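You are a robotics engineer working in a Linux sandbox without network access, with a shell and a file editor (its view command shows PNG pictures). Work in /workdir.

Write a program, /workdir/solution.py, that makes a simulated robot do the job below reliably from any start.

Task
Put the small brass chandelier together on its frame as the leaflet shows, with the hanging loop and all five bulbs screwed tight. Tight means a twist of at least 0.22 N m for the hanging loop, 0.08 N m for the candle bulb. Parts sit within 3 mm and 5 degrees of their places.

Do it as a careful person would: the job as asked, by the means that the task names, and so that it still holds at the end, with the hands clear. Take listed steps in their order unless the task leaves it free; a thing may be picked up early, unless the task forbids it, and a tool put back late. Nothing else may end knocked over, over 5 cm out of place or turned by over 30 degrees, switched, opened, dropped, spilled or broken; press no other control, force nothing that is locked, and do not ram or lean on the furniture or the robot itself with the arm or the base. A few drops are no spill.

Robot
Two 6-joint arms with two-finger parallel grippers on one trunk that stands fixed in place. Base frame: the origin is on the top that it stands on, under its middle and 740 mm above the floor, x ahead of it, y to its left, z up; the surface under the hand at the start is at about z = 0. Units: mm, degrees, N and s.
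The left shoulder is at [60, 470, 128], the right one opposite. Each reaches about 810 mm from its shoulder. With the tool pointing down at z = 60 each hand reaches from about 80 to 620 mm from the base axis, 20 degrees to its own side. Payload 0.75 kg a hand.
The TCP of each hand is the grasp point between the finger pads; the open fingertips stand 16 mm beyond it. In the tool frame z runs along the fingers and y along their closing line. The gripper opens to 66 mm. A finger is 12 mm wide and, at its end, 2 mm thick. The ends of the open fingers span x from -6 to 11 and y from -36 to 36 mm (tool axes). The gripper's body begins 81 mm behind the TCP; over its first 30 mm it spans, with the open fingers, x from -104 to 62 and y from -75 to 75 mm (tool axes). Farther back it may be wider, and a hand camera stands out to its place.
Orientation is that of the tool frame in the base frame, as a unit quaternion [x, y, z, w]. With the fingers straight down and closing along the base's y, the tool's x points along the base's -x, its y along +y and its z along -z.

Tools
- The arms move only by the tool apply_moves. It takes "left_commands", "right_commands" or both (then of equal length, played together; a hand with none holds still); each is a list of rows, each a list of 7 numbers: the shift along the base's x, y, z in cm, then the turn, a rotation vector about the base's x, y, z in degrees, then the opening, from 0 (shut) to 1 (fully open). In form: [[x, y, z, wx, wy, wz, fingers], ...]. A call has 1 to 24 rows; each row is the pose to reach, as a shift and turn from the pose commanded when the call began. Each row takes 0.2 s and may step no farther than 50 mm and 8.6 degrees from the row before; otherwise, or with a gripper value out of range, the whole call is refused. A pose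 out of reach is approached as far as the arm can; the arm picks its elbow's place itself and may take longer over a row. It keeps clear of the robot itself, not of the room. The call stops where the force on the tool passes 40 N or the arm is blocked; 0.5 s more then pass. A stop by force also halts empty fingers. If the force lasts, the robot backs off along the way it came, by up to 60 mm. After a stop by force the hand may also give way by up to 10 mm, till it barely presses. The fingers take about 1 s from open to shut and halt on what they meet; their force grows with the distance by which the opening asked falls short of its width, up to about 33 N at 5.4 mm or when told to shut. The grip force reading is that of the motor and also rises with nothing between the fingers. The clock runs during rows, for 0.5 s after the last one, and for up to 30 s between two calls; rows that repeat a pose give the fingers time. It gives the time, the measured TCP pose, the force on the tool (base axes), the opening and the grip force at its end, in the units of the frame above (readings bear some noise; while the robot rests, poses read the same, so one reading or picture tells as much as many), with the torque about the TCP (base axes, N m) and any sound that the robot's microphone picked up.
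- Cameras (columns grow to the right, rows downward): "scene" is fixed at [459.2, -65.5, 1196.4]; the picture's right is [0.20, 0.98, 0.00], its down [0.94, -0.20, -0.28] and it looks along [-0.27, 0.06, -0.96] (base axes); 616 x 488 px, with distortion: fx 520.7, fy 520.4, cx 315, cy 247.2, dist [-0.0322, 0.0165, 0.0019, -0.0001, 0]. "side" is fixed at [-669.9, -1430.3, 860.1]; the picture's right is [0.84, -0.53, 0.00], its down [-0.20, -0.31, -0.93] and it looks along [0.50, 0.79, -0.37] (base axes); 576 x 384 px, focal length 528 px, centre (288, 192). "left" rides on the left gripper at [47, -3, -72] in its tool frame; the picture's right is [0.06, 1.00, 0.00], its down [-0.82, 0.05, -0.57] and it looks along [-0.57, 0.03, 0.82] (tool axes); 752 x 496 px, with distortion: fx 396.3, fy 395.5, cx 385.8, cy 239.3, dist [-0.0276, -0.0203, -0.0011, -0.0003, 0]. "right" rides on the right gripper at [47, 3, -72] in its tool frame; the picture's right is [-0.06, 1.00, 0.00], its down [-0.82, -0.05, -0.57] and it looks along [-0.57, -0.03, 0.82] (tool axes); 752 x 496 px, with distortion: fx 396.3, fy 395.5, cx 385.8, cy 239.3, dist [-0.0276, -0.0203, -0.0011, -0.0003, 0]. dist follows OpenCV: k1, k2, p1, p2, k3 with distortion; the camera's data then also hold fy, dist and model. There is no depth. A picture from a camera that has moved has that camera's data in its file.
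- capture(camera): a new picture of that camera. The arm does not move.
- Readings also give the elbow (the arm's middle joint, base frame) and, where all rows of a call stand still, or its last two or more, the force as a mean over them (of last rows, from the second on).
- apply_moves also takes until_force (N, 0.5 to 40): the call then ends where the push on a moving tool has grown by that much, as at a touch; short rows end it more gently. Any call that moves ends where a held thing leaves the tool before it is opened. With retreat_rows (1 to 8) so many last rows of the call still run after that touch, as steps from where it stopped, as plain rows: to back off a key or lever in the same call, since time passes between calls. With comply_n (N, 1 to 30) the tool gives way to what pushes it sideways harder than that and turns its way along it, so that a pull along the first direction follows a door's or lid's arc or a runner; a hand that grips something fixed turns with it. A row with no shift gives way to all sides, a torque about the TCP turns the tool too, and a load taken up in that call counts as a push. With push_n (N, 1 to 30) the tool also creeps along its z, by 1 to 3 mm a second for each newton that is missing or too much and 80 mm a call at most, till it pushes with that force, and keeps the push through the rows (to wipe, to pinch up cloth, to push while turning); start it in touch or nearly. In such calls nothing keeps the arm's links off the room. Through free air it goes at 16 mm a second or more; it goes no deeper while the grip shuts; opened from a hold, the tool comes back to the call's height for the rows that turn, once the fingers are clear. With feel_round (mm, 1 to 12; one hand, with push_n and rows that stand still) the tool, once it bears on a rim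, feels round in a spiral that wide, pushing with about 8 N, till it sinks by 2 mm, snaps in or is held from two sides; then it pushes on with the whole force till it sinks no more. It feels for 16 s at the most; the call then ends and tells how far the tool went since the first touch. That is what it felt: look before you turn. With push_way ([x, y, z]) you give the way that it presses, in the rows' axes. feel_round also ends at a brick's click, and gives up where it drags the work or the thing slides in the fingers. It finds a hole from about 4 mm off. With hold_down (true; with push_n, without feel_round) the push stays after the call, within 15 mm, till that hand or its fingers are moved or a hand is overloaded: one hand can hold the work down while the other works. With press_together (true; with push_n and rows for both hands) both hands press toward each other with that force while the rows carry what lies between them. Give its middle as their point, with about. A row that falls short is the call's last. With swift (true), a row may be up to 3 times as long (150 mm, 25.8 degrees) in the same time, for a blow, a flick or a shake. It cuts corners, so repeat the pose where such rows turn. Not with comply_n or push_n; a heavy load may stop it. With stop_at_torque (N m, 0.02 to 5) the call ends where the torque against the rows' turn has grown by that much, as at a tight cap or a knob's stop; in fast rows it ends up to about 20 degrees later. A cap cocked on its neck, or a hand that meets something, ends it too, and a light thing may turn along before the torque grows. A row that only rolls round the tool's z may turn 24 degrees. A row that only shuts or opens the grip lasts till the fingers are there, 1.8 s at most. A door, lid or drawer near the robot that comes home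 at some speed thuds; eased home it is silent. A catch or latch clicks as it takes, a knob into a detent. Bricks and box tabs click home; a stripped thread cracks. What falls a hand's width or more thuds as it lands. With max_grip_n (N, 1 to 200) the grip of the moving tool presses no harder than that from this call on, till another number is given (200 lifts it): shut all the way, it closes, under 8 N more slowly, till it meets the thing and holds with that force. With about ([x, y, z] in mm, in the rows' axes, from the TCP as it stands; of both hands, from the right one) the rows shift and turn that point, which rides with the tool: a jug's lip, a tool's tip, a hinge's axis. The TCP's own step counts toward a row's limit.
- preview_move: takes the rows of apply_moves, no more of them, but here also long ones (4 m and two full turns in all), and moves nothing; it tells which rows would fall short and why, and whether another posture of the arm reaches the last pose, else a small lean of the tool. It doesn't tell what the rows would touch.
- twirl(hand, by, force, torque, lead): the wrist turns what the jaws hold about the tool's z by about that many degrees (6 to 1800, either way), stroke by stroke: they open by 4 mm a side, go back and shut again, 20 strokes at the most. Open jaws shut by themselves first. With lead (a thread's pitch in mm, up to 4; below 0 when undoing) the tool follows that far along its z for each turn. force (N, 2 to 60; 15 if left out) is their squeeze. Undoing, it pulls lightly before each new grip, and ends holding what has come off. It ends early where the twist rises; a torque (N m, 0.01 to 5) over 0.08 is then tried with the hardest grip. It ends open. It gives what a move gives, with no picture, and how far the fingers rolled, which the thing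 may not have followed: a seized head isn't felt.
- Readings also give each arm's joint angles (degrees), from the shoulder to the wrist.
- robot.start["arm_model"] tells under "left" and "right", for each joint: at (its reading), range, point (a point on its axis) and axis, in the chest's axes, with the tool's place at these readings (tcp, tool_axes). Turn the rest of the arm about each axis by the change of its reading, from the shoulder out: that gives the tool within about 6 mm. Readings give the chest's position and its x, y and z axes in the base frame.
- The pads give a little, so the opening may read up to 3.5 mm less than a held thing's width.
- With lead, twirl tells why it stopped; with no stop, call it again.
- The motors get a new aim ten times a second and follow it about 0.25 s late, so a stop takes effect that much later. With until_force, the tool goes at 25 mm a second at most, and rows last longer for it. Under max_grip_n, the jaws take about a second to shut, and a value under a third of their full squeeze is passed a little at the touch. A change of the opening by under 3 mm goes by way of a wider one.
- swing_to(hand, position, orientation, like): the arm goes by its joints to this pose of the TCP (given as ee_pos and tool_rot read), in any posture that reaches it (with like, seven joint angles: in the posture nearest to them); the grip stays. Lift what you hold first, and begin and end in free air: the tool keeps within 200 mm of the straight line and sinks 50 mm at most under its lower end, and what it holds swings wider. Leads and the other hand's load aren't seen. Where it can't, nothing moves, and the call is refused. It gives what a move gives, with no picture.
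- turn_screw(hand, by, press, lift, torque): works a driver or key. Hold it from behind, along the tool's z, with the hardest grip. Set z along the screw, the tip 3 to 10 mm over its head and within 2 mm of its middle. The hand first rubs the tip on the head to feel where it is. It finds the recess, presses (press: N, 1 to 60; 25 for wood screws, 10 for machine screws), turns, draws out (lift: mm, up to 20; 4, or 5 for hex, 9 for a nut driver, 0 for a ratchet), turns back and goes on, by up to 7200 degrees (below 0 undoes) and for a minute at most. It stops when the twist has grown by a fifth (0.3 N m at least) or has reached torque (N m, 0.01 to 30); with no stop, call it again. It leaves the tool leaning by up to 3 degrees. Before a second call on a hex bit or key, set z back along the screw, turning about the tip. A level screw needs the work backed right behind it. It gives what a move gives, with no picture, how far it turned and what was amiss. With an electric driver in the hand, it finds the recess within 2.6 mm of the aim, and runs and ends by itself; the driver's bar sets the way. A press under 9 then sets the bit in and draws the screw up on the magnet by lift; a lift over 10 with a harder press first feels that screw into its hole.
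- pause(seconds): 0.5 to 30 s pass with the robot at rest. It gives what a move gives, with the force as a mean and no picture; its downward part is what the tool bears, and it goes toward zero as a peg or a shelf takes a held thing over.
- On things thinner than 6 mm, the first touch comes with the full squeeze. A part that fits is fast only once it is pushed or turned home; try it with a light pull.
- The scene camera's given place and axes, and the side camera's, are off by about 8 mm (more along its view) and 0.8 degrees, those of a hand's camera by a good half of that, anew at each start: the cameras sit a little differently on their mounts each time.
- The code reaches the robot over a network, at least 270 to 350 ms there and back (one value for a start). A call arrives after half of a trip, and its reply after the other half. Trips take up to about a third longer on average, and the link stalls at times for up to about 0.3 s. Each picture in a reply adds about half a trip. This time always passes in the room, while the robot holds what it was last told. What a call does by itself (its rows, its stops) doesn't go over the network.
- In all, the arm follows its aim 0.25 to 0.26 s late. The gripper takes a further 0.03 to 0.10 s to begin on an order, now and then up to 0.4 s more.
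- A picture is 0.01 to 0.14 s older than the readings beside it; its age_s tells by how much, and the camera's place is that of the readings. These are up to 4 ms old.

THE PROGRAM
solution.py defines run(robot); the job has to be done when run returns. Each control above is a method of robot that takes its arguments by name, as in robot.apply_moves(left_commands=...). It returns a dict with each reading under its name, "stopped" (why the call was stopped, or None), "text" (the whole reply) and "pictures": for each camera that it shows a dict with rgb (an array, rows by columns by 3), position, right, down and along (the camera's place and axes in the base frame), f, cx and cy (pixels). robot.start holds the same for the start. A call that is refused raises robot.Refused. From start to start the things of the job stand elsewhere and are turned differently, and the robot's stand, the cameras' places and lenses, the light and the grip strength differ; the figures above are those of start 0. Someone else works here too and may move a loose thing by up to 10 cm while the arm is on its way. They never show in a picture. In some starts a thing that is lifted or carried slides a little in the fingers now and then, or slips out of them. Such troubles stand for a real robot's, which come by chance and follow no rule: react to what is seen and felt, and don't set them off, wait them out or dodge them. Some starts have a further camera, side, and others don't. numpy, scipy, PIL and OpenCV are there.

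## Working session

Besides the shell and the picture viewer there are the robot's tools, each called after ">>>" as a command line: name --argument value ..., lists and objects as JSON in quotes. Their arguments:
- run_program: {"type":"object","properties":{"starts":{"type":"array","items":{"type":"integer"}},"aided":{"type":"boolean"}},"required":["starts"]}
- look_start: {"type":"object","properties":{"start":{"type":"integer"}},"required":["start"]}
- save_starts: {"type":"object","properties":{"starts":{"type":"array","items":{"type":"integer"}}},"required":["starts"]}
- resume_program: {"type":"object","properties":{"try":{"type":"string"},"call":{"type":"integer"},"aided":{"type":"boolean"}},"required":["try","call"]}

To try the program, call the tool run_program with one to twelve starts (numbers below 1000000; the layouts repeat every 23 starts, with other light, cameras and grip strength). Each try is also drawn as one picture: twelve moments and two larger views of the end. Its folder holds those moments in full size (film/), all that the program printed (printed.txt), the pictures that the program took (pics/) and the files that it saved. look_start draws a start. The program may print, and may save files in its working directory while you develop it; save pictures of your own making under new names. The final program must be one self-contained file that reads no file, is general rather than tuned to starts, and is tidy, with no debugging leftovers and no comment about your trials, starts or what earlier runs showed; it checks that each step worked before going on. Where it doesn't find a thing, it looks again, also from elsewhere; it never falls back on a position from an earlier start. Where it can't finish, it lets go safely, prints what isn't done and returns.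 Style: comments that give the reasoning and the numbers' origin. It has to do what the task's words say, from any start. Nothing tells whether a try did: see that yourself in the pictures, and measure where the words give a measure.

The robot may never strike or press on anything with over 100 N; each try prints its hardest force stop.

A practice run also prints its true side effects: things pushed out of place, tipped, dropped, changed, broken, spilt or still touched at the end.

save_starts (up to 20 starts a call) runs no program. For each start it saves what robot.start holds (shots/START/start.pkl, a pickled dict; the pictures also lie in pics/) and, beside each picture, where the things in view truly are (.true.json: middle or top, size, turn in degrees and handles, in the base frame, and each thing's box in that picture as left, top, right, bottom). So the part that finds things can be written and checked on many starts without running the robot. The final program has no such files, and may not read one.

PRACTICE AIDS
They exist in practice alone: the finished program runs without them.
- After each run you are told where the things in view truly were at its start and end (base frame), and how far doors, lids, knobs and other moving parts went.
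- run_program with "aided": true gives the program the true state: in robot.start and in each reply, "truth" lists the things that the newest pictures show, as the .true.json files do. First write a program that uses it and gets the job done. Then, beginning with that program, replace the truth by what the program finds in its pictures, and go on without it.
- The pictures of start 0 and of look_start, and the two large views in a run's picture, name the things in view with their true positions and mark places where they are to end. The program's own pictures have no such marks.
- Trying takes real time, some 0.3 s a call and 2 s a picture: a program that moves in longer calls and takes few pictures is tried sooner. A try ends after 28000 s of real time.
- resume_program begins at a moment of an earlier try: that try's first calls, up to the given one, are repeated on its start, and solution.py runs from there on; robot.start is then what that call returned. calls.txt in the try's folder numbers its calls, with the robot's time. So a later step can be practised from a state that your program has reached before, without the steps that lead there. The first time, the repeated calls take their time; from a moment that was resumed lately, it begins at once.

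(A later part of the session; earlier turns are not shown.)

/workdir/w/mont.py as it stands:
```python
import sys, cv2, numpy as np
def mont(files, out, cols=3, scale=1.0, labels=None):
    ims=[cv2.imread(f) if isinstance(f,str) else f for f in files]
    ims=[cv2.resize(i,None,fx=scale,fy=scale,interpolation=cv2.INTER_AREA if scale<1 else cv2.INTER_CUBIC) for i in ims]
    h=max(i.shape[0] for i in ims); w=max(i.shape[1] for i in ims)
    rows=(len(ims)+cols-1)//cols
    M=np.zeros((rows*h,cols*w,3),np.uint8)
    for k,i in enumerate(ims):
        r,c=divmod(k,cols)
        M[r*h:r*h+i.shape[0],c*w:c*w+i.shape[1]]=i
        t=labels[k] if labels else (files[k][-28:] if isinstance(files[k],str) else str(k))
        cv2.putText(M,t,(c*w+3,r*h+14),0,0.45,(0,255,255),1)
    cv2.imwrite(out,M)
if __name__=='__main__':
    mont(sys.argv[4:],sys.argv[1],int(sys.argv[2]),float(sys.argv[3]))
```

View /workdir/w/a.png

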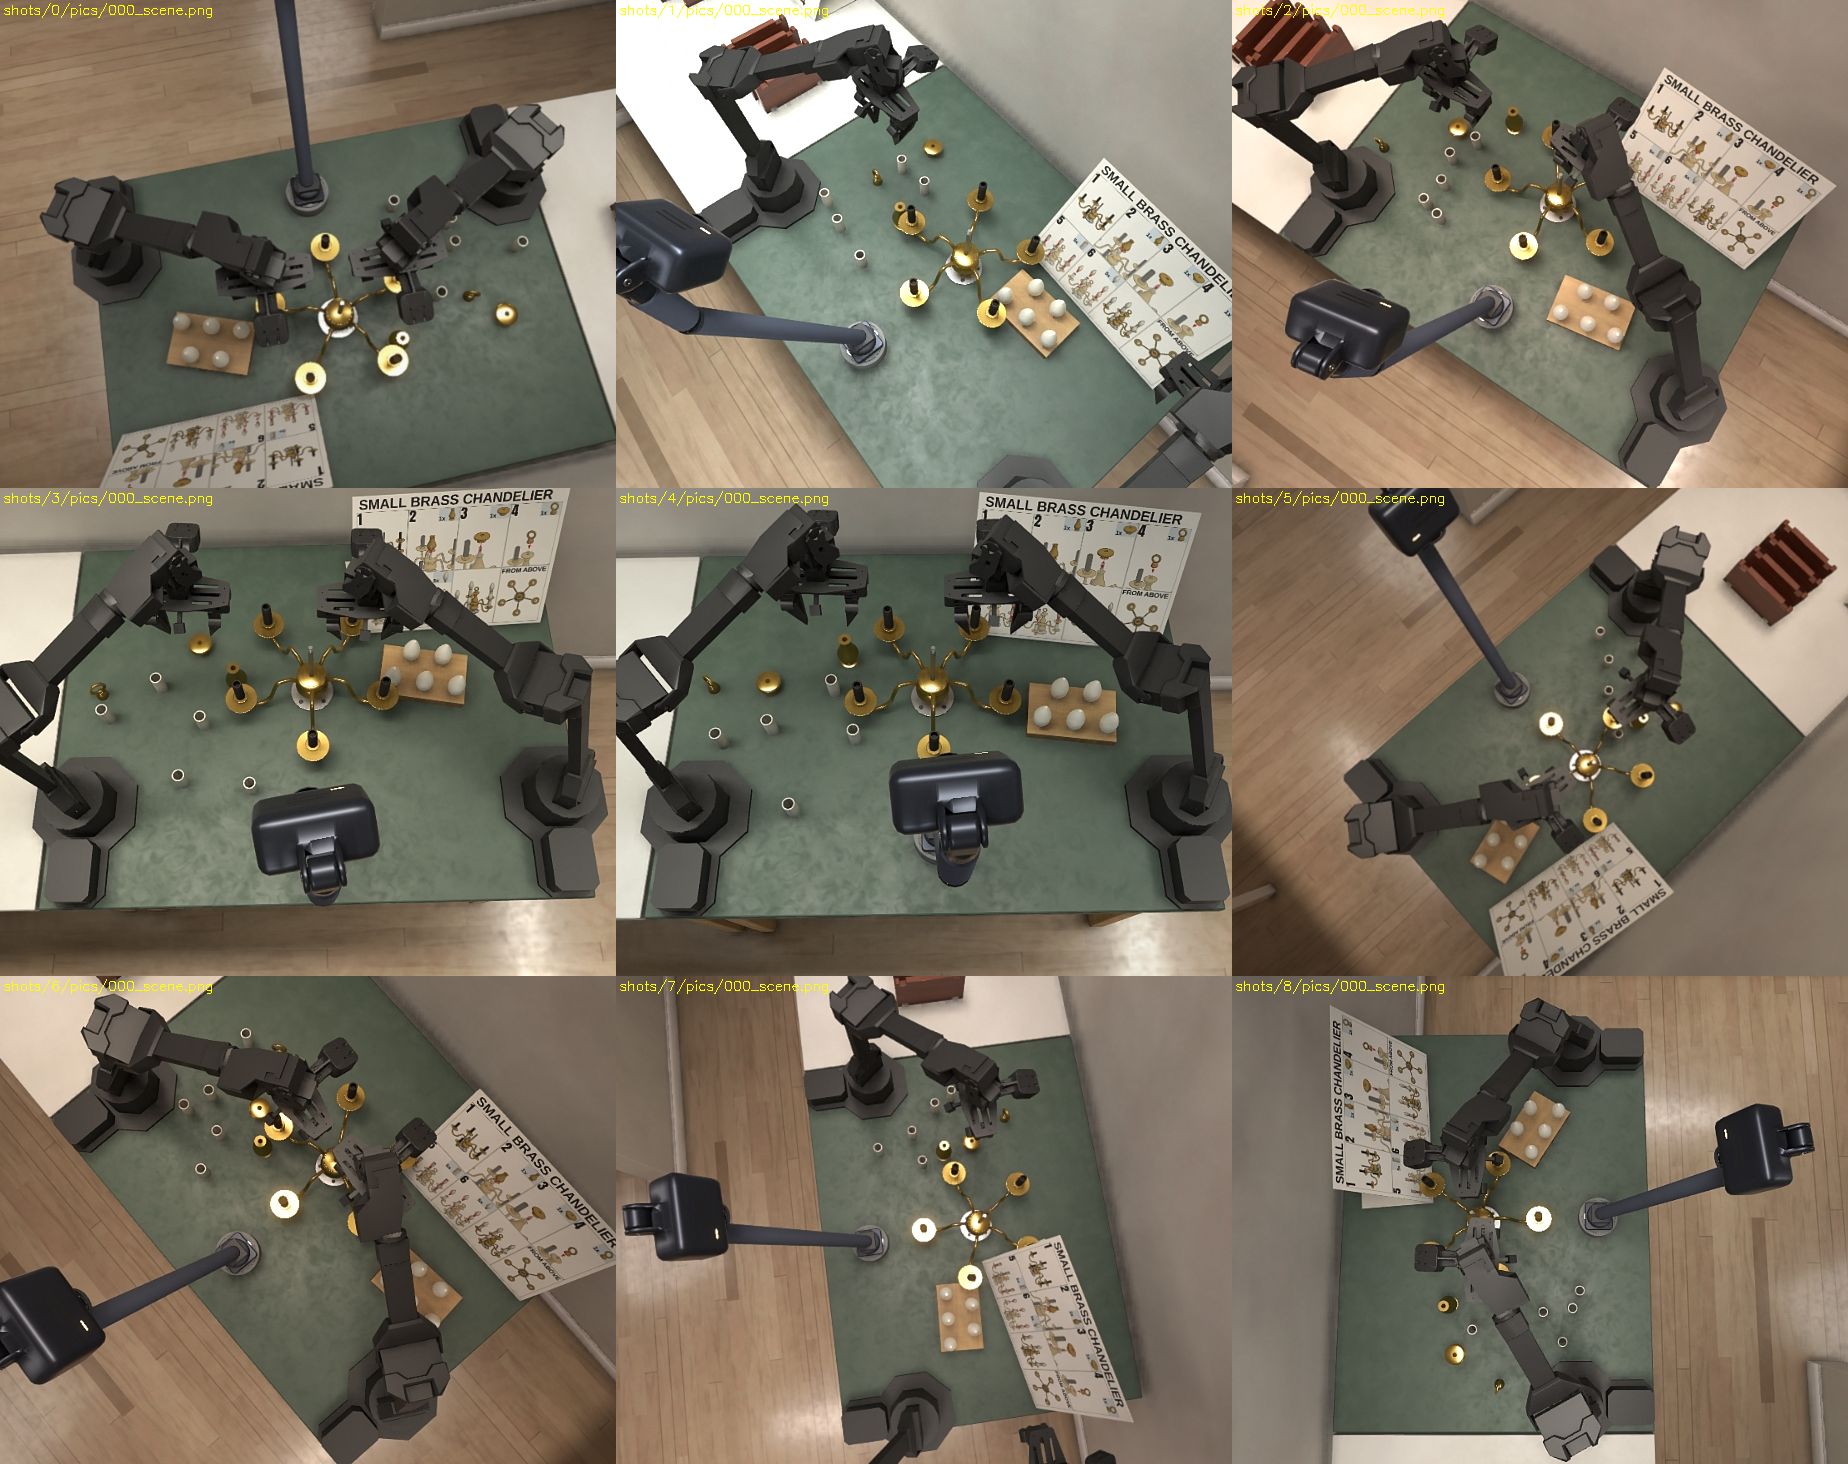

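```bash
cd /workdir; python3 w/mont.py w/a.png 3 1 shots/{9,10,11,12,13,14,15,16,17}/pics/000_scene.png;  python3 w/mont.py w/b.png 3 1 shots/{18,19,20,21,22}/pics/000_scene.png
python3 - <<'E'
import json,pickle
for s in range(23):
    T={}
    for c in ['scene','left','right','side']:
        try: t=json.load(open(f'/workdir/shots/{s}/pics/000_{c}.true.json'))['things']
        except: continue
        for x in t: T[(x['name'],tuple(x['centre']))]=x
    for k,v in T.items():
        if v['tilt']!=0: print(s,v)
    d=pickle.load(open(f'/workdir/shots/{s}/start.pkl','rb'))
    print(s,d['left_ee_pos'],d['left_tool_rot'],d['right_ee_pos'],d['right_tool_rot'],list(d['pictures']),d['pictures']['scene']['position'], d['pictures']['scene']['f'],d['pictures']['left']['f'],d['pictures']['left']['rgb'].shape, d['arm_model']['left']['point'][1],d['arm_model']['right']['point'][1])
E
```

```text
0 [272.3, 95.7, 305.5] [0.003, 1.0, 0.006, -0.004] [263.9, -117.0, 305.4] [-0.002, 1.0, -0.007, -0.003] ['scene', 'right', 'left', 'side'] [ 459.2  -65.5 1196.4] 520.7 396.3 (496, 752, 3) [60.0, 470.0, 0.0] [60.0, -470.0, 0.0]
1 [267.5, 232.0, 345.0] [0.001, 1.0, 0.005, -0.004] [300.6, -469.5, 325.1] [-0.002, 1.0, 0.001, -0.005] ['scene', 'right', 'left', 'side'] [ -44.5 -301.6 1121.2] 493.1 396.3 (496, 752, 3) [60.0, 470.0, 0.0] [60.0, -470.0, 0.0]
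2 [271.6, 226.9, 306.5] [0.0, 1.0, 0.005, -0.004] [283.4, -56.0, 304.9] [-0.002, 1.0, -0.006, -0.004] ['scene', 'right', 'left', 'side'] [ -44.8 -170.7 1178.6] 496.2 396.3 (496, 752, 3) [60.0, 470.0, 0.0] [60.0, -470.0, 0.0]
3 [287.8, 205.7, 306.5] [0.002, 1.0, 0.004, -0.005] [276.0, -83.7, 305.7] [-0.003, 1.0, -0.006, -0.004] ['scene', 'right', 'left', 'side'] [-215.5    5.  1182.1] 597.4 396.3 (496, 752, 3) [60.0, 470.0, 0.0] [60.0, -470.0, 0.0]
4 [302.0, 184.1, 306.0] [0.001, 1.0, 0.005, -0.005] [278.6, -77.1, 305.2] [-0.003, 1.0, -0.007, -0.004] ['scene', 'right', 'left', 'side'] [-272.8   15.9 1154.3] 602.9 396.3 (496, 752, 3) [60.0, 470.0, 0.0] [60.0, -470.0, 0.0]
5 [254.1, 137.7, 334.6] [0.002, 1.0, 0.006, -0.003] [258.4, -128.5, 306.1] [-0.002, 1.0, -0.006, -0.003] ['scene', 'right', 'left', 'side'] [ 256.1 -118.8 1185.3] 406.2 396.3 (496, 752, 3) [60.0, 470.0, 0.0] [60.0, -470.0, 0.0]
6 [270.9, 100.1, 305.3] [0.002, 1.0, 0.007, -0.003] [273.5, -92.0, 305.5] [-0.003, 1.0, -0.007, -0.003] ['scene', 'right', 'left', 'side'] [ 119.8 -126.1 1184.4] 503.1 396.3 (496, 752, 3) [60.0, 470.0, 0.0] [60.0, -470.0, 0.0]
7 [285.4, 209.9, 335.2] [0.002, 1.0, 0.005, -0.004] [301.0, -470.6, 325.3] [0.0, 1.0, -0.001, -0.005] ['scene', 'right', 'left', 'side'] [ 158.3 -104.1 1162.5] 411.7 396.3 (496, 752, 3) [60.0, 470.0, 0.0] [60.0, -470.0, 0.0]
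8 [257.3, 131.9, 306.3] [0.003, 1.0, 0.006, -0.002] [280.3, -70.2, 305.2] [-0.002, 1.0, -0.007, -0.004] ['scene', 'right', 'left', 'side'] [ 123.6  156.3 1226.9] 468.7 396.3 (496, 752, 3) [60.0, 470.0, 0.0] [60.0, -470.0, 0.0]
9 [285.5, 209.3, 306.4] [0.001, 1.0, 0.005, -0.004] [272.4, -95.4, 305.9] [-0.003, 1.0, -0.005, -0.003] ['scene', 'right', 'left', 'side'] [ -79.5 -151.6 1184.4] 498.9 396.3 (496, 752, 3) [60.0, 470.0, 0.0] [60.0, -470.0, 0.0]
10 [308.7, 172.6, 306.3] [0.002, 1.0, 0.006, -0.004] [276.0, -84.3, 305.2] [-0.002, 1.0, -0.007, -0.003] ['scene', 'right', 'left', 'side'] [-166.2  -14.7 1508.6] 640.6 396.3 (496, 752, 3) [60.0, 470.0, 0.0] [60.0, -470.0, 0.0]
11 [310.7, 168.7, 306.1] [0.002, 1.0, 0.005, -0.004] [260.0, -125.5, 305.8] [-0.002, 1.0, -0.006, -0.004] ['scene', 'right', 'left', 'side'] [ 265.1  -88.6 1499.6] 640.6 396.3 (496, 752, 3) [60.0, 470.0, 0.0] [60.0, -470.0, 0.0]
12 [270.9, 102.0, 306.0] [0.003, 1.0, 0.007, -0.003] [264.9, -114.6, 306.0] [-0.002, 1.0, -0.006, -0.003] ['scene', 'right', 'left', 'side'] [-100.6  162.5 1084.6] 419.8 396.3 (496, 752, 3) [60.0, 470.0, 0.0] [60.0, -470.0, 0.0]
13 [300.2, 186.8, 306.1] [0.001, 1.0, 0.005, -0.005] [267.9, -106.8, 305.4] [-0.003, 1.0, -0.007, -0.004] ['scene', 'right', 'left', 'side'] [-247.6  252.7 1427.5] 640.6 396.3 (496, 752, 3) [60.0, 470.0, 0.0] [60.0, -470.0, 0.0]
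14 [308.8, 171.9, 306.2] [0.001, 1.0, 0.005, -0.004] [278.8, -76.5, 305.5] [-0.002, 1.0, -0.006, -0.003] ['scene', 'right', 'left', 'side'] [ 328.6   87.4 1210.7] 527.1 396.3 (496, 752, 3) [60.0, 470.0, 0.0] [60.0, -470.0, 0.0]
15 [281.9, 214.2, 306.6] [0.001, 1.0, 0.005, -0.004] [396.8, -469.2, 302.2] [-0.001, 1.0, -0.002, -0.006] ['scene', 'right', 'left', 'side'] [ -63.7   19.6 1176.1] 513.7 396.3 (496, 752, 3) [60.0, 470.0, 0.0] [60.0, -470.0, 0.0]
16 [289.6, 203.6, 339.9] [0.001, 1.0, 0.005, -0.004] [281.5, -63.9, 305.4] [-0.003, 1.0, -0.007, -0.004] ['scene', 'right', 'left', 'side'] [-218.3  150.7 1102.9] 573.6 396.3 (496, 752, 3) [60.0, 470.0, 0.0] [60.0, -470.0, 0.0]
17 [255.6, 135.0, 306.4] [0.002, 1.0, 0.006, -0.004] [281.8, -63.8, 305.8] [-0.003, 1.0, -0.007, -0.003] ['scene', 'right', 'left', 'side'] [-168.8  104.6 1045.6] 600.2 396.3 (496, 752, 3) [60.0, 470.0, 0.0] [60.0, -470.0, 0.0]
18 [298.3, 189.0, 332.3] [0.001, 1.0, 0.004, -0.005] [273.4, -93.1, 305.3] [-0.002, 1.0, -0.007, -0.004] ['scene', 'right', 'left', 'side'] [-173.3  -39.8 1154. ] 560.4 396.3 (496, 752, 3) [60.0, 470.0, 0.0] [60.0, -470.0, 0.0]
19 {'name': 'candle sleeve', 'centre': [123.0, 243.0, 12.0], 'size': [24.0, 24.0, 57.0], 'yaw': 110.0, 'tilt': 90, 'foot_top_z': [-5.0, 29.0], 'box': [248, 163, 270, 174]}
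19 [254.7, 135.9, 306.3] [0.003, 1.0, 0.006, -0.004] [276.4, -83.4, 305.8] [-0.003, 1.0, -0.006, -0.003] ['scene', 'right', 'left', 'side'] [-246.2  -72.1 1182.2] 640.6 396.3 (496, 752, 3) [60.0, 470.0, 0.0] [60.0, -470.0, 0.0]
20 [278.1, 218.5, 306.4] [0.001, 1.0, 0.006, -0.004] [277.7, -80.2, 304.9] [-0.003, 1.0, -0.008, -0.004] ['scene', 'right', 'left', 'side'] [ -53.2 -177.6 1137.6] 523.1 396.3 (496, 752, 3) [60.0, 470.0, 0.0] [60.0, -470.0, 0.0]
21 [296.4, 193.2, 306.4] [0.001, 1.0, 0.006, -0.004] [280.2, -69.3, 305.1] [-0.003, 1.0, -0.007, -0.004] ['scene', 'right', 'left', 'side'] [-101.6 -156.8 1208.4] 506.4 396.3 (496, 752, 3) [60.0, 470.0, 0.0] [60.0, -470.0, 0.0]
22 [301.3, 185.7, 306.3] [0.001, 1.0, 0.006, -0.004] [281.9, -63.6, 304.8] [-0.003, 1.0, -0.007, -0.004] ['scene', 'right', 'left', 'side'] [ -36.6  155.8 1085.9] 484.3 396.3 (496, 752, 3) [60.0, 470.0, 0.0] [60.0, -470.0, 0.0]
```

View /workdir/w/a.png

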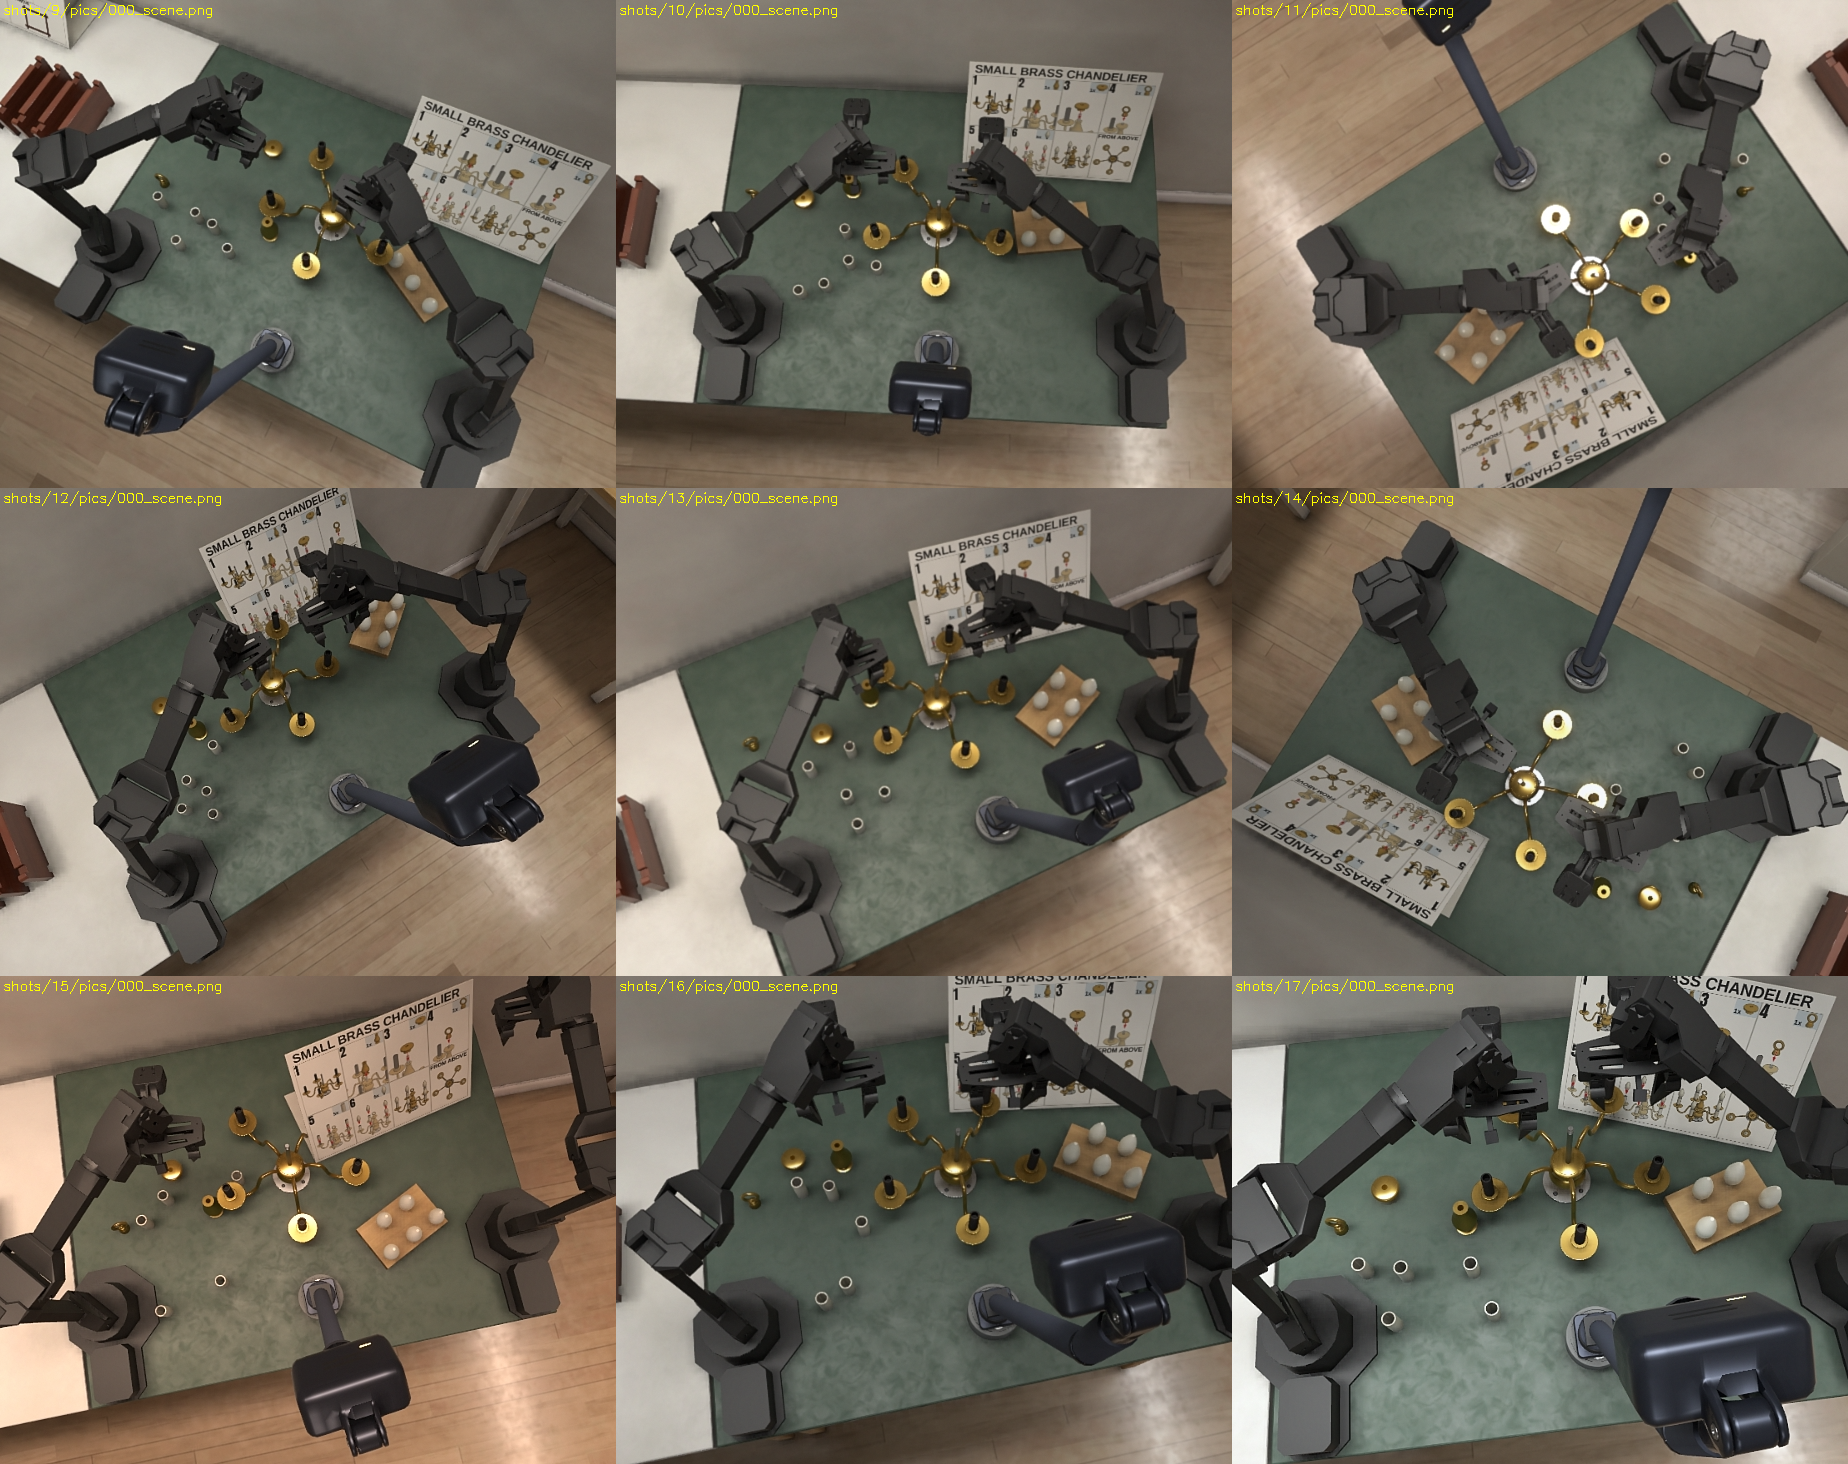

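View /workdir/w/b.png

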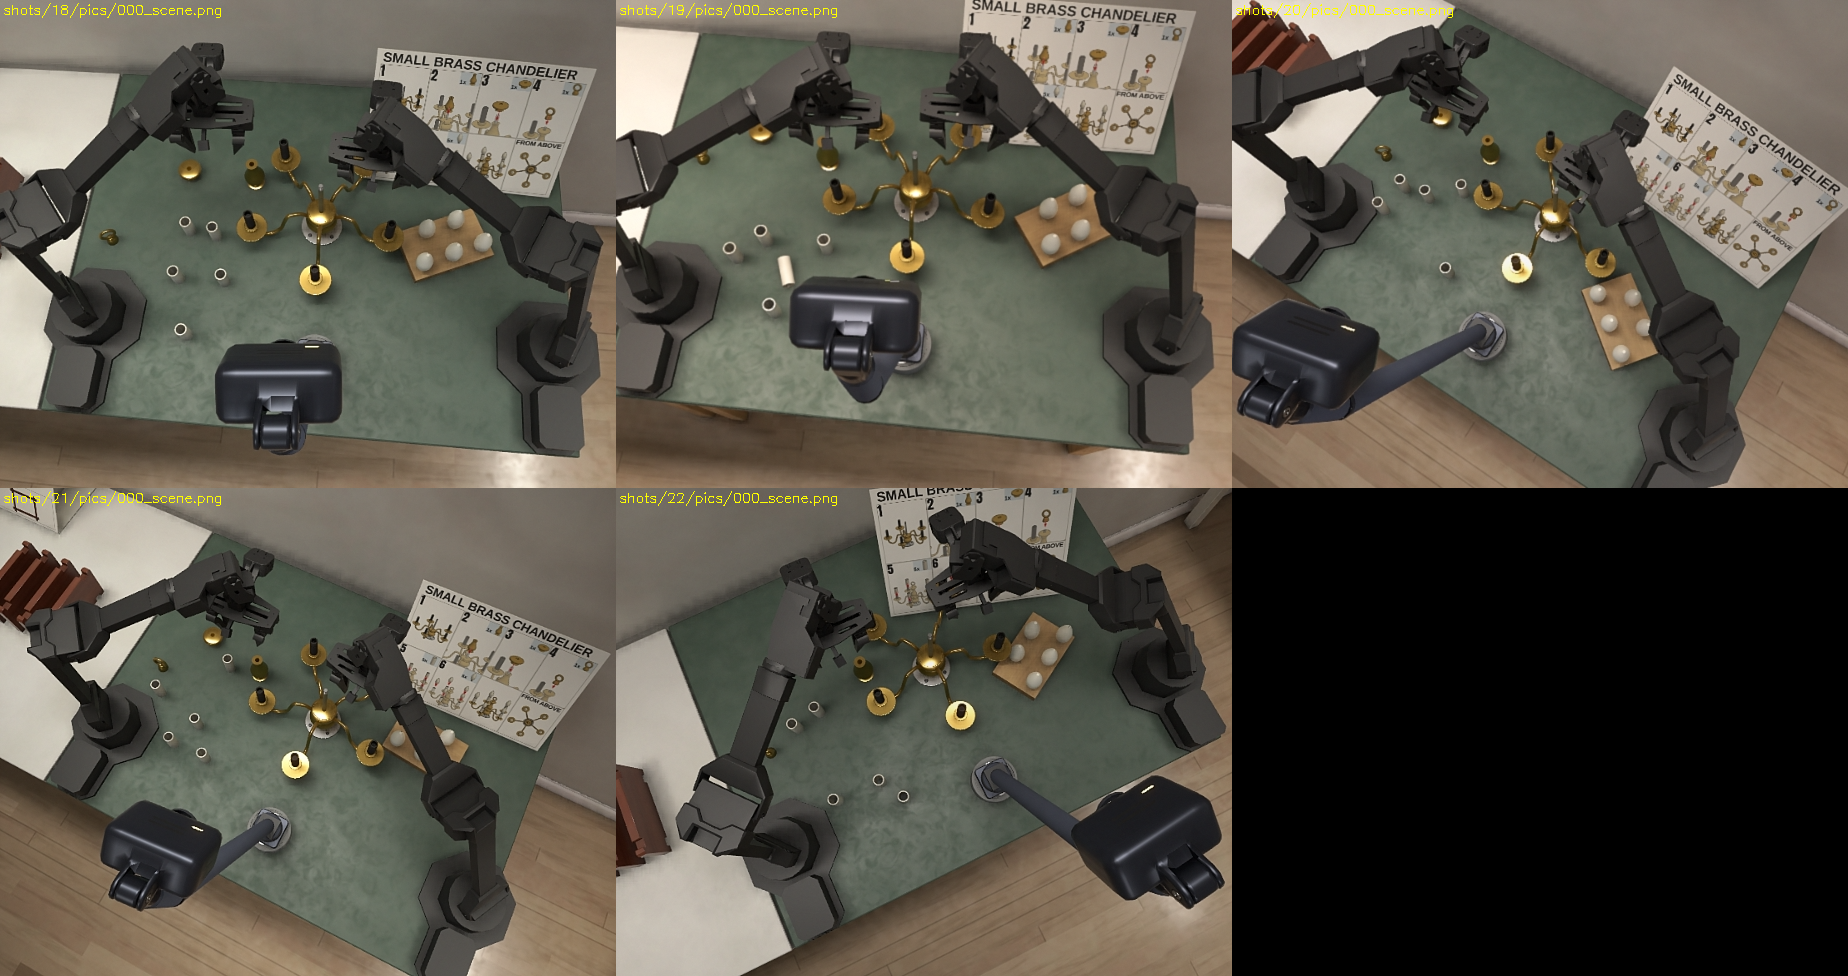

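```bash
cd /workdir; cat > solution.py <<'E'
import numpy as np, pickle
from scipy.spatial.transform import Rotation as Rot
def run(robot):
    s=robot.start
    print(s.get('truth'))
    print([m for m in dir(robot) if not m.startswith('_')])
    r=robot.apply_moves(right_commands=[[0,-2*i,0.5*i,0,-4*i,0,1] for i in range(1,9)])
    print(r['text']); print(r.keys(), r['pictures'].keys())
    r=robot.capture(camera='right')
    print(r['text']); print(r.keys(), r['pictures'].keys())
    r=robot.apply_moves(right_commands=[[0.5*i,0,-1*i,0,-1*i,0,1] for i in range(1,9)])
    print(r['text'])
    r=robot.capture(camera='right')
    r=robot.pause(seconds=0.5)
    print(r['text']); print(r.keys())
    r=robot.preview_move(left_commands=[[0,0,-20,0,0,0,1],[40,-20,-20,0,0,0,1]])
    print(r)
E
```

```text
(no output)
```

>>> run_program --starts '[0]' --aided true

```text
start 0: the program ran to its end; ended at 8 s after 6 calls; force stops 0; side effects: none; picture: runs/003_start0/film.png
truly, at the start (base frame, mm): brass column middle [379.0, 128.0, 41.0], turned -98.0 degrees; brass crown middle [371.0, 381.0, 12.0], turned -87.0 degrees; candle sleeve middle [223.0, 453.0, 29.0], turned -75.0 degrees; candle sleeve middle [67.0, 191.0, 29.0], turned -119.0 degrees; candle sleeve middle [190.0, 303.0, 29.0], turned -53.0 degrees; candle sleeve middle [135.0, 310.0, 29.0], turned -106.0 degrees; candle sleeve middle [297.0, 242.0, 29.0], turned -117.0 degrees; hanging loop middle [313.0, 314.0, 27.0], turned -109.0 degrees; candle bulb middle [291.0, -203.0, 52.0], turned -110.0 degrees; candle bulb middle [269.0, -265.0, 52.0], turned -110.0 degrees; candle bulb middle [247.0, -328.0, 52.0], turned -110.0 degrees; candle bulb middle [342.0, -256.0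, 52.0], turned -110.0 degrees; candle bulb middle [320.0, -319.0, 52.0], turned -110.0 degrees; bulb holder middle [300.0, -276.0, 11.0], turned -110.0 degrees; leaflet middle [547.0, -286.0, 133.0], turned -90.0 degrees
truly, at the end (base frame, mm): brass column middle [379.0, 128.0, 41.0], turned -98.0 degrees; brass crown middle [371.0, 381.0, 12.0], turned -87.0 degrees; candle sleeve middle [223.0, 453.0, 29.0], turned -75.0 degrees; candle sleeve middle [67.0, 191.0, 29.0], turned -119.0 degrees; candle sleeve middle [190.0, 303.0, 29.0], turned -53.0 degrees; candle sleeve middle [135.0, 310.0, 29.0], turned -106.0 degrees; candle sleeve middle [297.0, 242.0, 29.0], turned -117.0 degrees; hanging loop middle [313.0, 314.0, 27.0], turned -109.0 degrees; candle bulb middle [291.0, -203.0, 52.0], turned -110.0 degrees; candle bulb middle [269.0, -265.0, 52.0], turned -110.0 degrees; candle bulb middle [247.0, -328.0, 52.0], turned -110.0 degrees; candle bulb middle [342.0, -256.0, 52.0], turned -110.0 degrees; candle bulb middle [320.0, -319.0, 52.0], turned -110.0 degrees; bulb holder middle [300.0, -276.0, 11.0], turned -110.0 degrees; leaflet middle [547.0, -286.0, 133.0], turned -90.0 degrees
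 'chest position', 'chest axes', 'truth', 'pictures'])
{'stopped': None, 'text': 'left hand would fall short: row 2 (row 2: the arm is stretched; short by 278.0 mm and 0.0 degrees; no clear posture reaches the last pose from here)', 'left hand would fall short': 'row 2 (row 2: the arm is stretched; short by 278.0 mm and 0.0 degrees; no clear posture reaches the last pose from here)', 'truth': [{'name': 'brass column', 'centre': [379.0, 128.0, 41.0], 'size': [47.0, 47.0, 82.0], 'yaw': -98.0, 'tilt': 0, 'foot_top_z': [0.0, 82.0]}, {'name': 'brass crown', 'centre': [371.0, 381.0, 12.0], 'size': [54.0, 54.0, 24.0], 'yaw': -87.0, 'tilt': 0, 'foot_top_z': [0.0, 24.0]}, {'name': 'candle sleeve', 'centre': [223.0, 453.0, 29.0], 'size': [24.0, 24.0, 57.0], 'yaw': -75.0, 'tilt': 0, 'foot_top_z': [0.0, 57.0]}, {'name': 'candle sleeve', 'centre': [67.0, 191.0, 29.0], 'size': [24.0, 24.0, 57.0], 'yaw': -119.0, 'tilt': 0, 'foot_top_z': [0.0, 57.0]}, {'name': 'candle sleeve', 'centre': [190.0, 303.0, 29.0], 'size': [24.0, 24.0, 57.0], 'yaw': -53.0, 'tilt': 0, 'foot_top_z': [0.0, 57.0]}, {'name': 'candle sleeve', 'centre': [135.0, 310.0, 29.0], 'size': [24.0, 24.0, 57.0], 'yaw': -106.0, 'tilt': 0, 'foot_top_z': [0.0, 57.0]}, {'name': 'candle sleeve', 'centre': [297.0, 242.0, 29.0], 'size': [24.0, 24.0, 57.0], 'yaw': -117.0, 'tilt': 0, 'foot_top_z': [0.0, 57.0]}, {'name': 'hanging loop', 'centre': [313.0, 314.0, 27.0], 'size': [40.0, 27.0, 54.0], 'yaw': -109.0, 'tilt': 0, 'foot_top_z': [0.0, 54.0]}, {'name': 'candle bulb', 'centre': [291.0, -203.0, 52.0], 'size': [34.0, 34.0, 88.0], 'yaw': -110.0, 'tilt': 0, 'foot_top_z': [8.0, 96.0]}, {'name': 'candle bulb', 'centre': [269.0, -265.0, 52.0], 'size': [34.0, 34.0, 88.0], 'yaw': -110.0, 'tilt': 0, 'foot_top_z': [8.0, 96.0]}, {'name': 'candle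 bulb', 'centre': [247.0, -328.0, 52.0], 'size': [34.0, 34.0, 88.0], 'yaw': -110.0, 'tilt': 0, 'foot_top_z': [8.0, 96.0]}, {'name': 'candle bulb', 'centre': [342.0, -256.0, 52.0], 'size': [34.0, 34.0, 88.0], 'yaw': -110.0, 'tilt': 0, 'foot_top_z': [8.0, 96.0]}, {'name': 'candle bulb', 'centre': [320.0, -319.0, 52.0], 'size': [34.0, 34.0, 88.0], 'yaw': -110.0, 'tilt': 0, 'foot_top_z': [8.0, 96.0]}, {'name': 'bulb holder', 'centre': [300.0, -276.0, 11.0], 'size': [180.0, 115.0, 22.0], 'yaw': -110.0, 'tilt': 0, 'foot_top_z': [0.0, 22.0]}, {'name': 'leaflet', 'centre': [547.0, -286.0, 133.0], 'size': [420.0, 193.0, 265.0], 'yaw': -90.0, 'tilt': 0, 'foot_top_z': [0.0, 265.0]}], 'pictures': {}}
```

>>> look_start --start 19

```text
time: 0.0
left_ee_pos: [254.7, 135.9, 306.3]
left_tool_rot: [0.003, 1.0, 0.006, -0.004]
left_wrist_force: [0.1, 0.3, 0.1]
left_moment: [0.03, -0.01, -0.04]
left_grip_width: 65.7
left_grasp_force: 0.1
left_joint angles: [59.7, 8.6, 0.0, 63.9, 0.1, 108.4, 59.4]
left_elbow: [110.1, 380.6, 417.0]
right_ee_pos: [276.4, -83.4, 305.8]
right_tool_rot: [-0.003, 1.0, -0.006, -0.003]
right_wrist_force: [-0.1, 0.1, 0.1]
right_moment: [-0.02, -0.02, 0.0]
right_grip_width: 66.0
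right_grasp_force: 0.1
right_joint angles: [60.8, 23.4, 0.0, 41.8, 0.0, 115.6, 60.4]
right_elbow: [146.0, -316.8, 380.4]
chest position: [0.0, 0.0, 128.1]
chest axes: [[1.0, 0.0, 0.0], [0.0, 1.0, 0.0], [0.0, 0.0, 1.0]]
pictures: runs/004_start19/pics/000_scene.png, runs/004_start19/pics/000_right.png, runs/004_start19/pics/000_left.png, runs/004_start19/pics/000_side.png
```

```bash
cd /workdir; ls -R runs/003_start0; cut -c1-400 runs/003_start0/printed.txt | grep -v centre; cat runs/003_start0/calls.txt
```

```text
runs/003_start0:
calls.txt
film
film.png
pics
printed.txt
solution.py

runs/003_start0/film:
00_0s.png
01_0s.png
02_0s.png
03_5s.png
04_5s.png
05_5s.png
06_5s.png
07_5s.png
08_5s.png
09_8s.png
10_8s.png
11_8s.png

runs/003_start0/pics:
000_left.json
000_left.png
000_right.json
000_right.png
000_scene.json
000_scene.png
000_side.json
000_side.png
002_right.json
002_right.png
005_right.json
005_right.png
['Refused', 'start']
time: 2.4
left_ee_pos: [271.8, 95.5, 305.5]
left_tool_rot: [0.003, 1.0, 0.005, -0.005]
left_wrist_force: [-0.6, -0.3, -0.5]
left_moment: [0.03, 0.0, 0.01]
left_grip_width: 65.9
left_grasp_force: 0.0
left_joint angles: [60.4, 19.4, 0.0, 48.3, 0.3, 113.2, 60.1]
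left_elbow: [136.7, 339.2, 388.9]
right_ee_pos: [262.4, -276.3, 347.4]
right_tool_rot: [-0.001, 0.963, -0.008, 0.269]
right_wrist_force: [2.1, 1.7, 2.4]
right_moment: [-0.03, 0.06, 0.0]
right_grip_width: 66.1
right_grasp_force: 0.1
right_joint angles: [63.2, -23.7, 0.0, 95.9, -27.9, 92.9, 57.9]
right_elbow: [28.9, -529.6, 426.4]
right joints allow a turn about the tool's z of: [110.0, -230.0]
chest position: [0.0, -0.1, 128.0]
chest axes: [[1.0, 0.0, 0.0], [0.0, 1.0, 0.0], [0.0, 0.0, 1.0]]
dict_keys(['stopped', 'text', 'time', 'left_ee_pos', 'left_tool_rot', 'left_wrist_force', 'left_moment', 'left_grip_width', 'left_grasp_force', 'left_joint angles', 'left_elbow', 'right_ee_pos', 'right_tool_rot', 'right_wrist_force', 'right_moment', 'right_grip_width', 'right_grasp_force', 'right_joint angles', 'right_elbow', "right joints allow a turn about the tool's z of", 'chest position', 'ch
taken
dict_keys(['stopped', 'text', 'taken', 'truth', 'pictures']) dict_keys(['right'])
time: 5.3
left_ee_pos: [271.8, 95.5, 305.4]
left_tool_rot: [0.003, 1.0, 0.005, -0.005]
left_wrist_force: [-1.2, 0.2, 1.0]
left_moment: [0.04, 0.0, 0.0]
left_grip_width: 65.9
left_grasp_force: 0.0
left_joint angles: [60.4, 19.4, 0.0, 48.4, 0.3, 113.2, 60.1]
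left_elbow: [136.7, 339.2, 388.9]
right_ee_pos: [301.9, -277.0, 268.2]
right_tool_rot: [-0.006, 0.942, -0.004, 0.336]
right_wrist_force: [1.2, 1.7, 0.7]
right_moment: [-0.02, 0.02, -0.01]
right_grip_width: 66.1
right_grasp_force: 0.0
right_joint angles: [59.3, -25.3, 0.0, 115.7, -35.3, 71.1, 64.6]
right_elbow: [20.4, -534.1, 425.5]
right joints allow a turn about the tool's z of: [110.0, -240.0]
chest position: [0.0, -0.1, 128.0]
chest axes: [[1.0, 0.0, 0.0], [0.0, 1.0, 0.0], [0.0, 0.0, 1.0]]
time: 7.1
left_ee_pos: [271.9, 95.5, 305.4]
left_tool_rot: [0.003, 1.0, 0.005, -0.005]
left_wrist_force: [-0.4, -0.8, -0.2]
left_mean force: [-0.13, -0.11, 0.09]
left_moment: [0.02, -0.01, 0.01]
left_grip_width: 65.9
left_grasp_force: 0.0
left_joint angles: [60.4, 19.4, 0.0, 48.4, 0.3, 113.2, 60.1]
left_elbow: [136.7, 339.2, 388.9]
right_ee_pos: [302.0, -277.2, 267.9]
right_tool_rot: [-0.007, 0.941, -0.005, 0.337]
right_wrist_force: [1.3, 1.1, 2.3]
right_mean force: [0.91, 1.6, 1.52]
right_moment: [-0.05, 0.05, -0.02]
right_grip_width: 66.1
right_grasp_force: 0.1
right_joint angles: [59.3, -25.4, 0.0, 115.8, -35.4, 71.0, 64.6]
right_elbow: [20.4, -534.1, 425.5]
chest position: [0.0, -0.1, 128.0]
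chest axes: [[1.0, 0.0, 0.0], [0.0, 1.0, 0.0], [0.0, 0.0, 1.0]]
dict_keys(['stopped', 'text', 'time', 'left_ee_pos', 'left_tool_rot', 'left_wrist_force', 'left_mean force', 'left_moment', 'left_grip_width', 'left_grasp_force', 'left_joint angles', 'left_elbow', 'right_ee_pos', 'right_tool_rot', 'right_wrist_force', 'right_mean force', 'right_moment', 'right_grip_width', 'right_grasp_force', 'right_joint angles', 'right_elbow', 'chest position', 'chest axes', '
1 2.4 s apply_moves
2 2.7 s capture
3 5.3 s apply_moves
4 5.6 s capture
5 7.1 s pause
6 7.5 s preview_move
```

View /workdir/runs/003_start0/film.png

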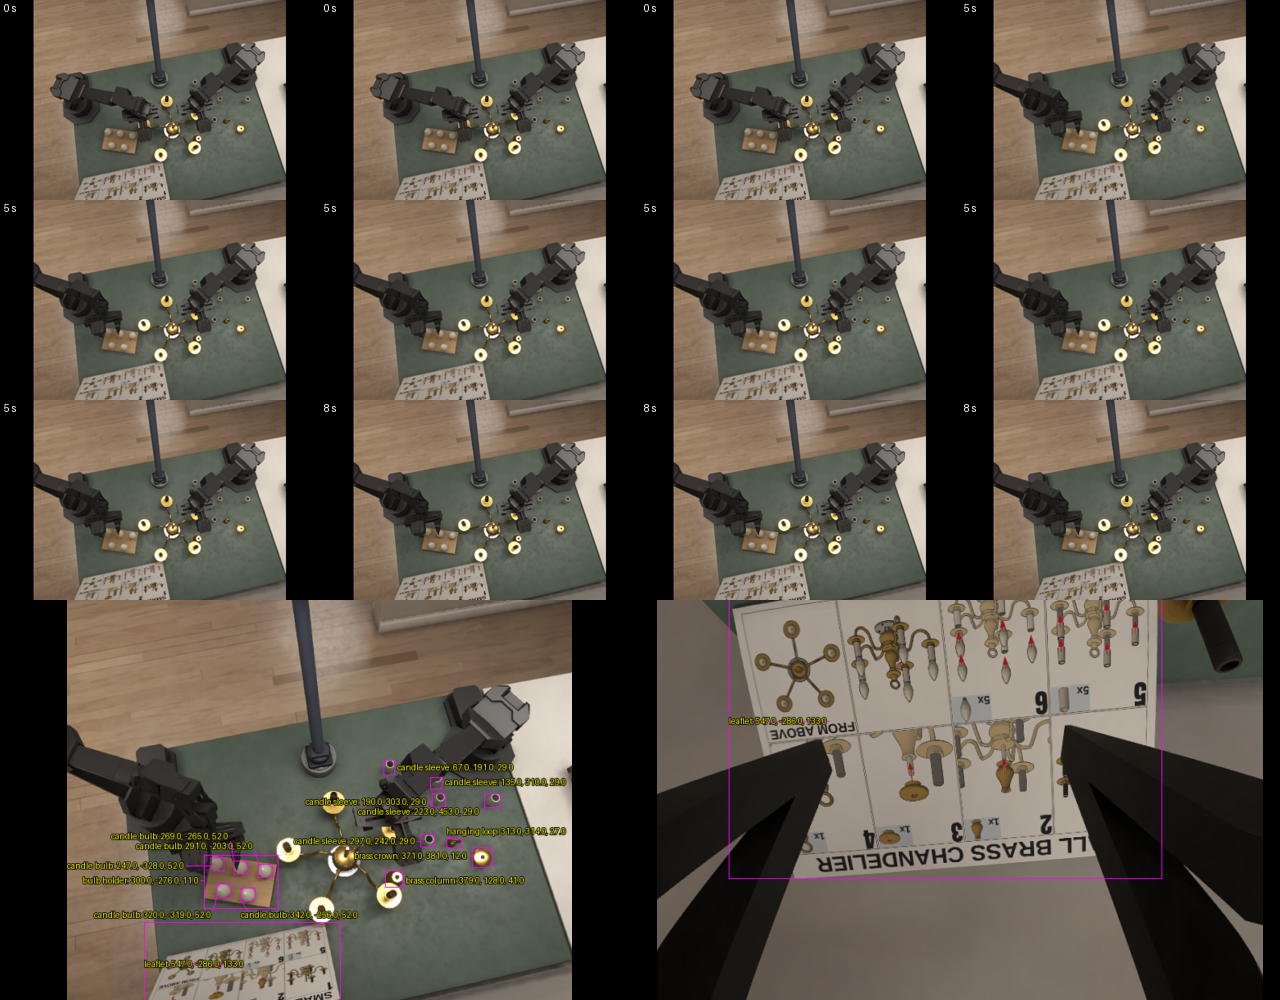

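View /workdir/runs/004_start19/pics/000_scene.png

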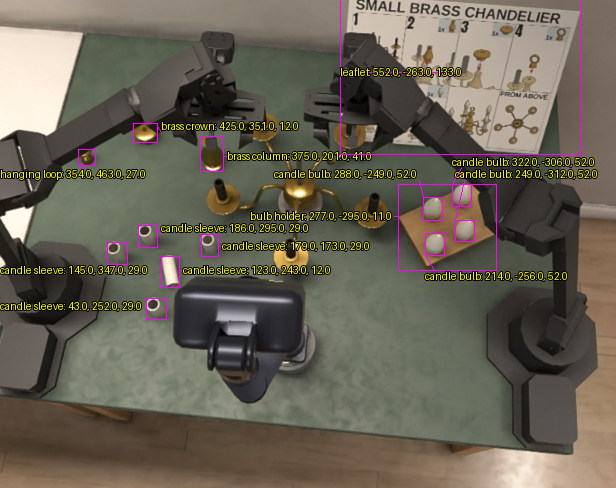

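```bash
cd /workdir; python3 - <<'E'
import cv2
a=cv2.imread('runs/003_start0/pics/002_right.png'); b=cv2.imread('runs/003_start0/pics/005_right.png')
cv2.imwrite('w/a.png',cv2.resize(cv2.rotate(b[:360,60:660],cv2.ROTATE_180),None,fx=2.8,fy=2.8,interpolation=cv2.INTER_CUBIC))
cv2.imwrite('w/b.png',cv2.resize(cv2.rotate(a[:460,60:700],cv2.ROTATE_180),None,fx=2.6,fy=2.6,interpolation=cv2.INTER_CUBIC))
E
python3 w/mont.py w/c.png 2 1.2 shots/{1,7,15,13,3,22}/pics/000_right.png
```

```text
(no output)
```

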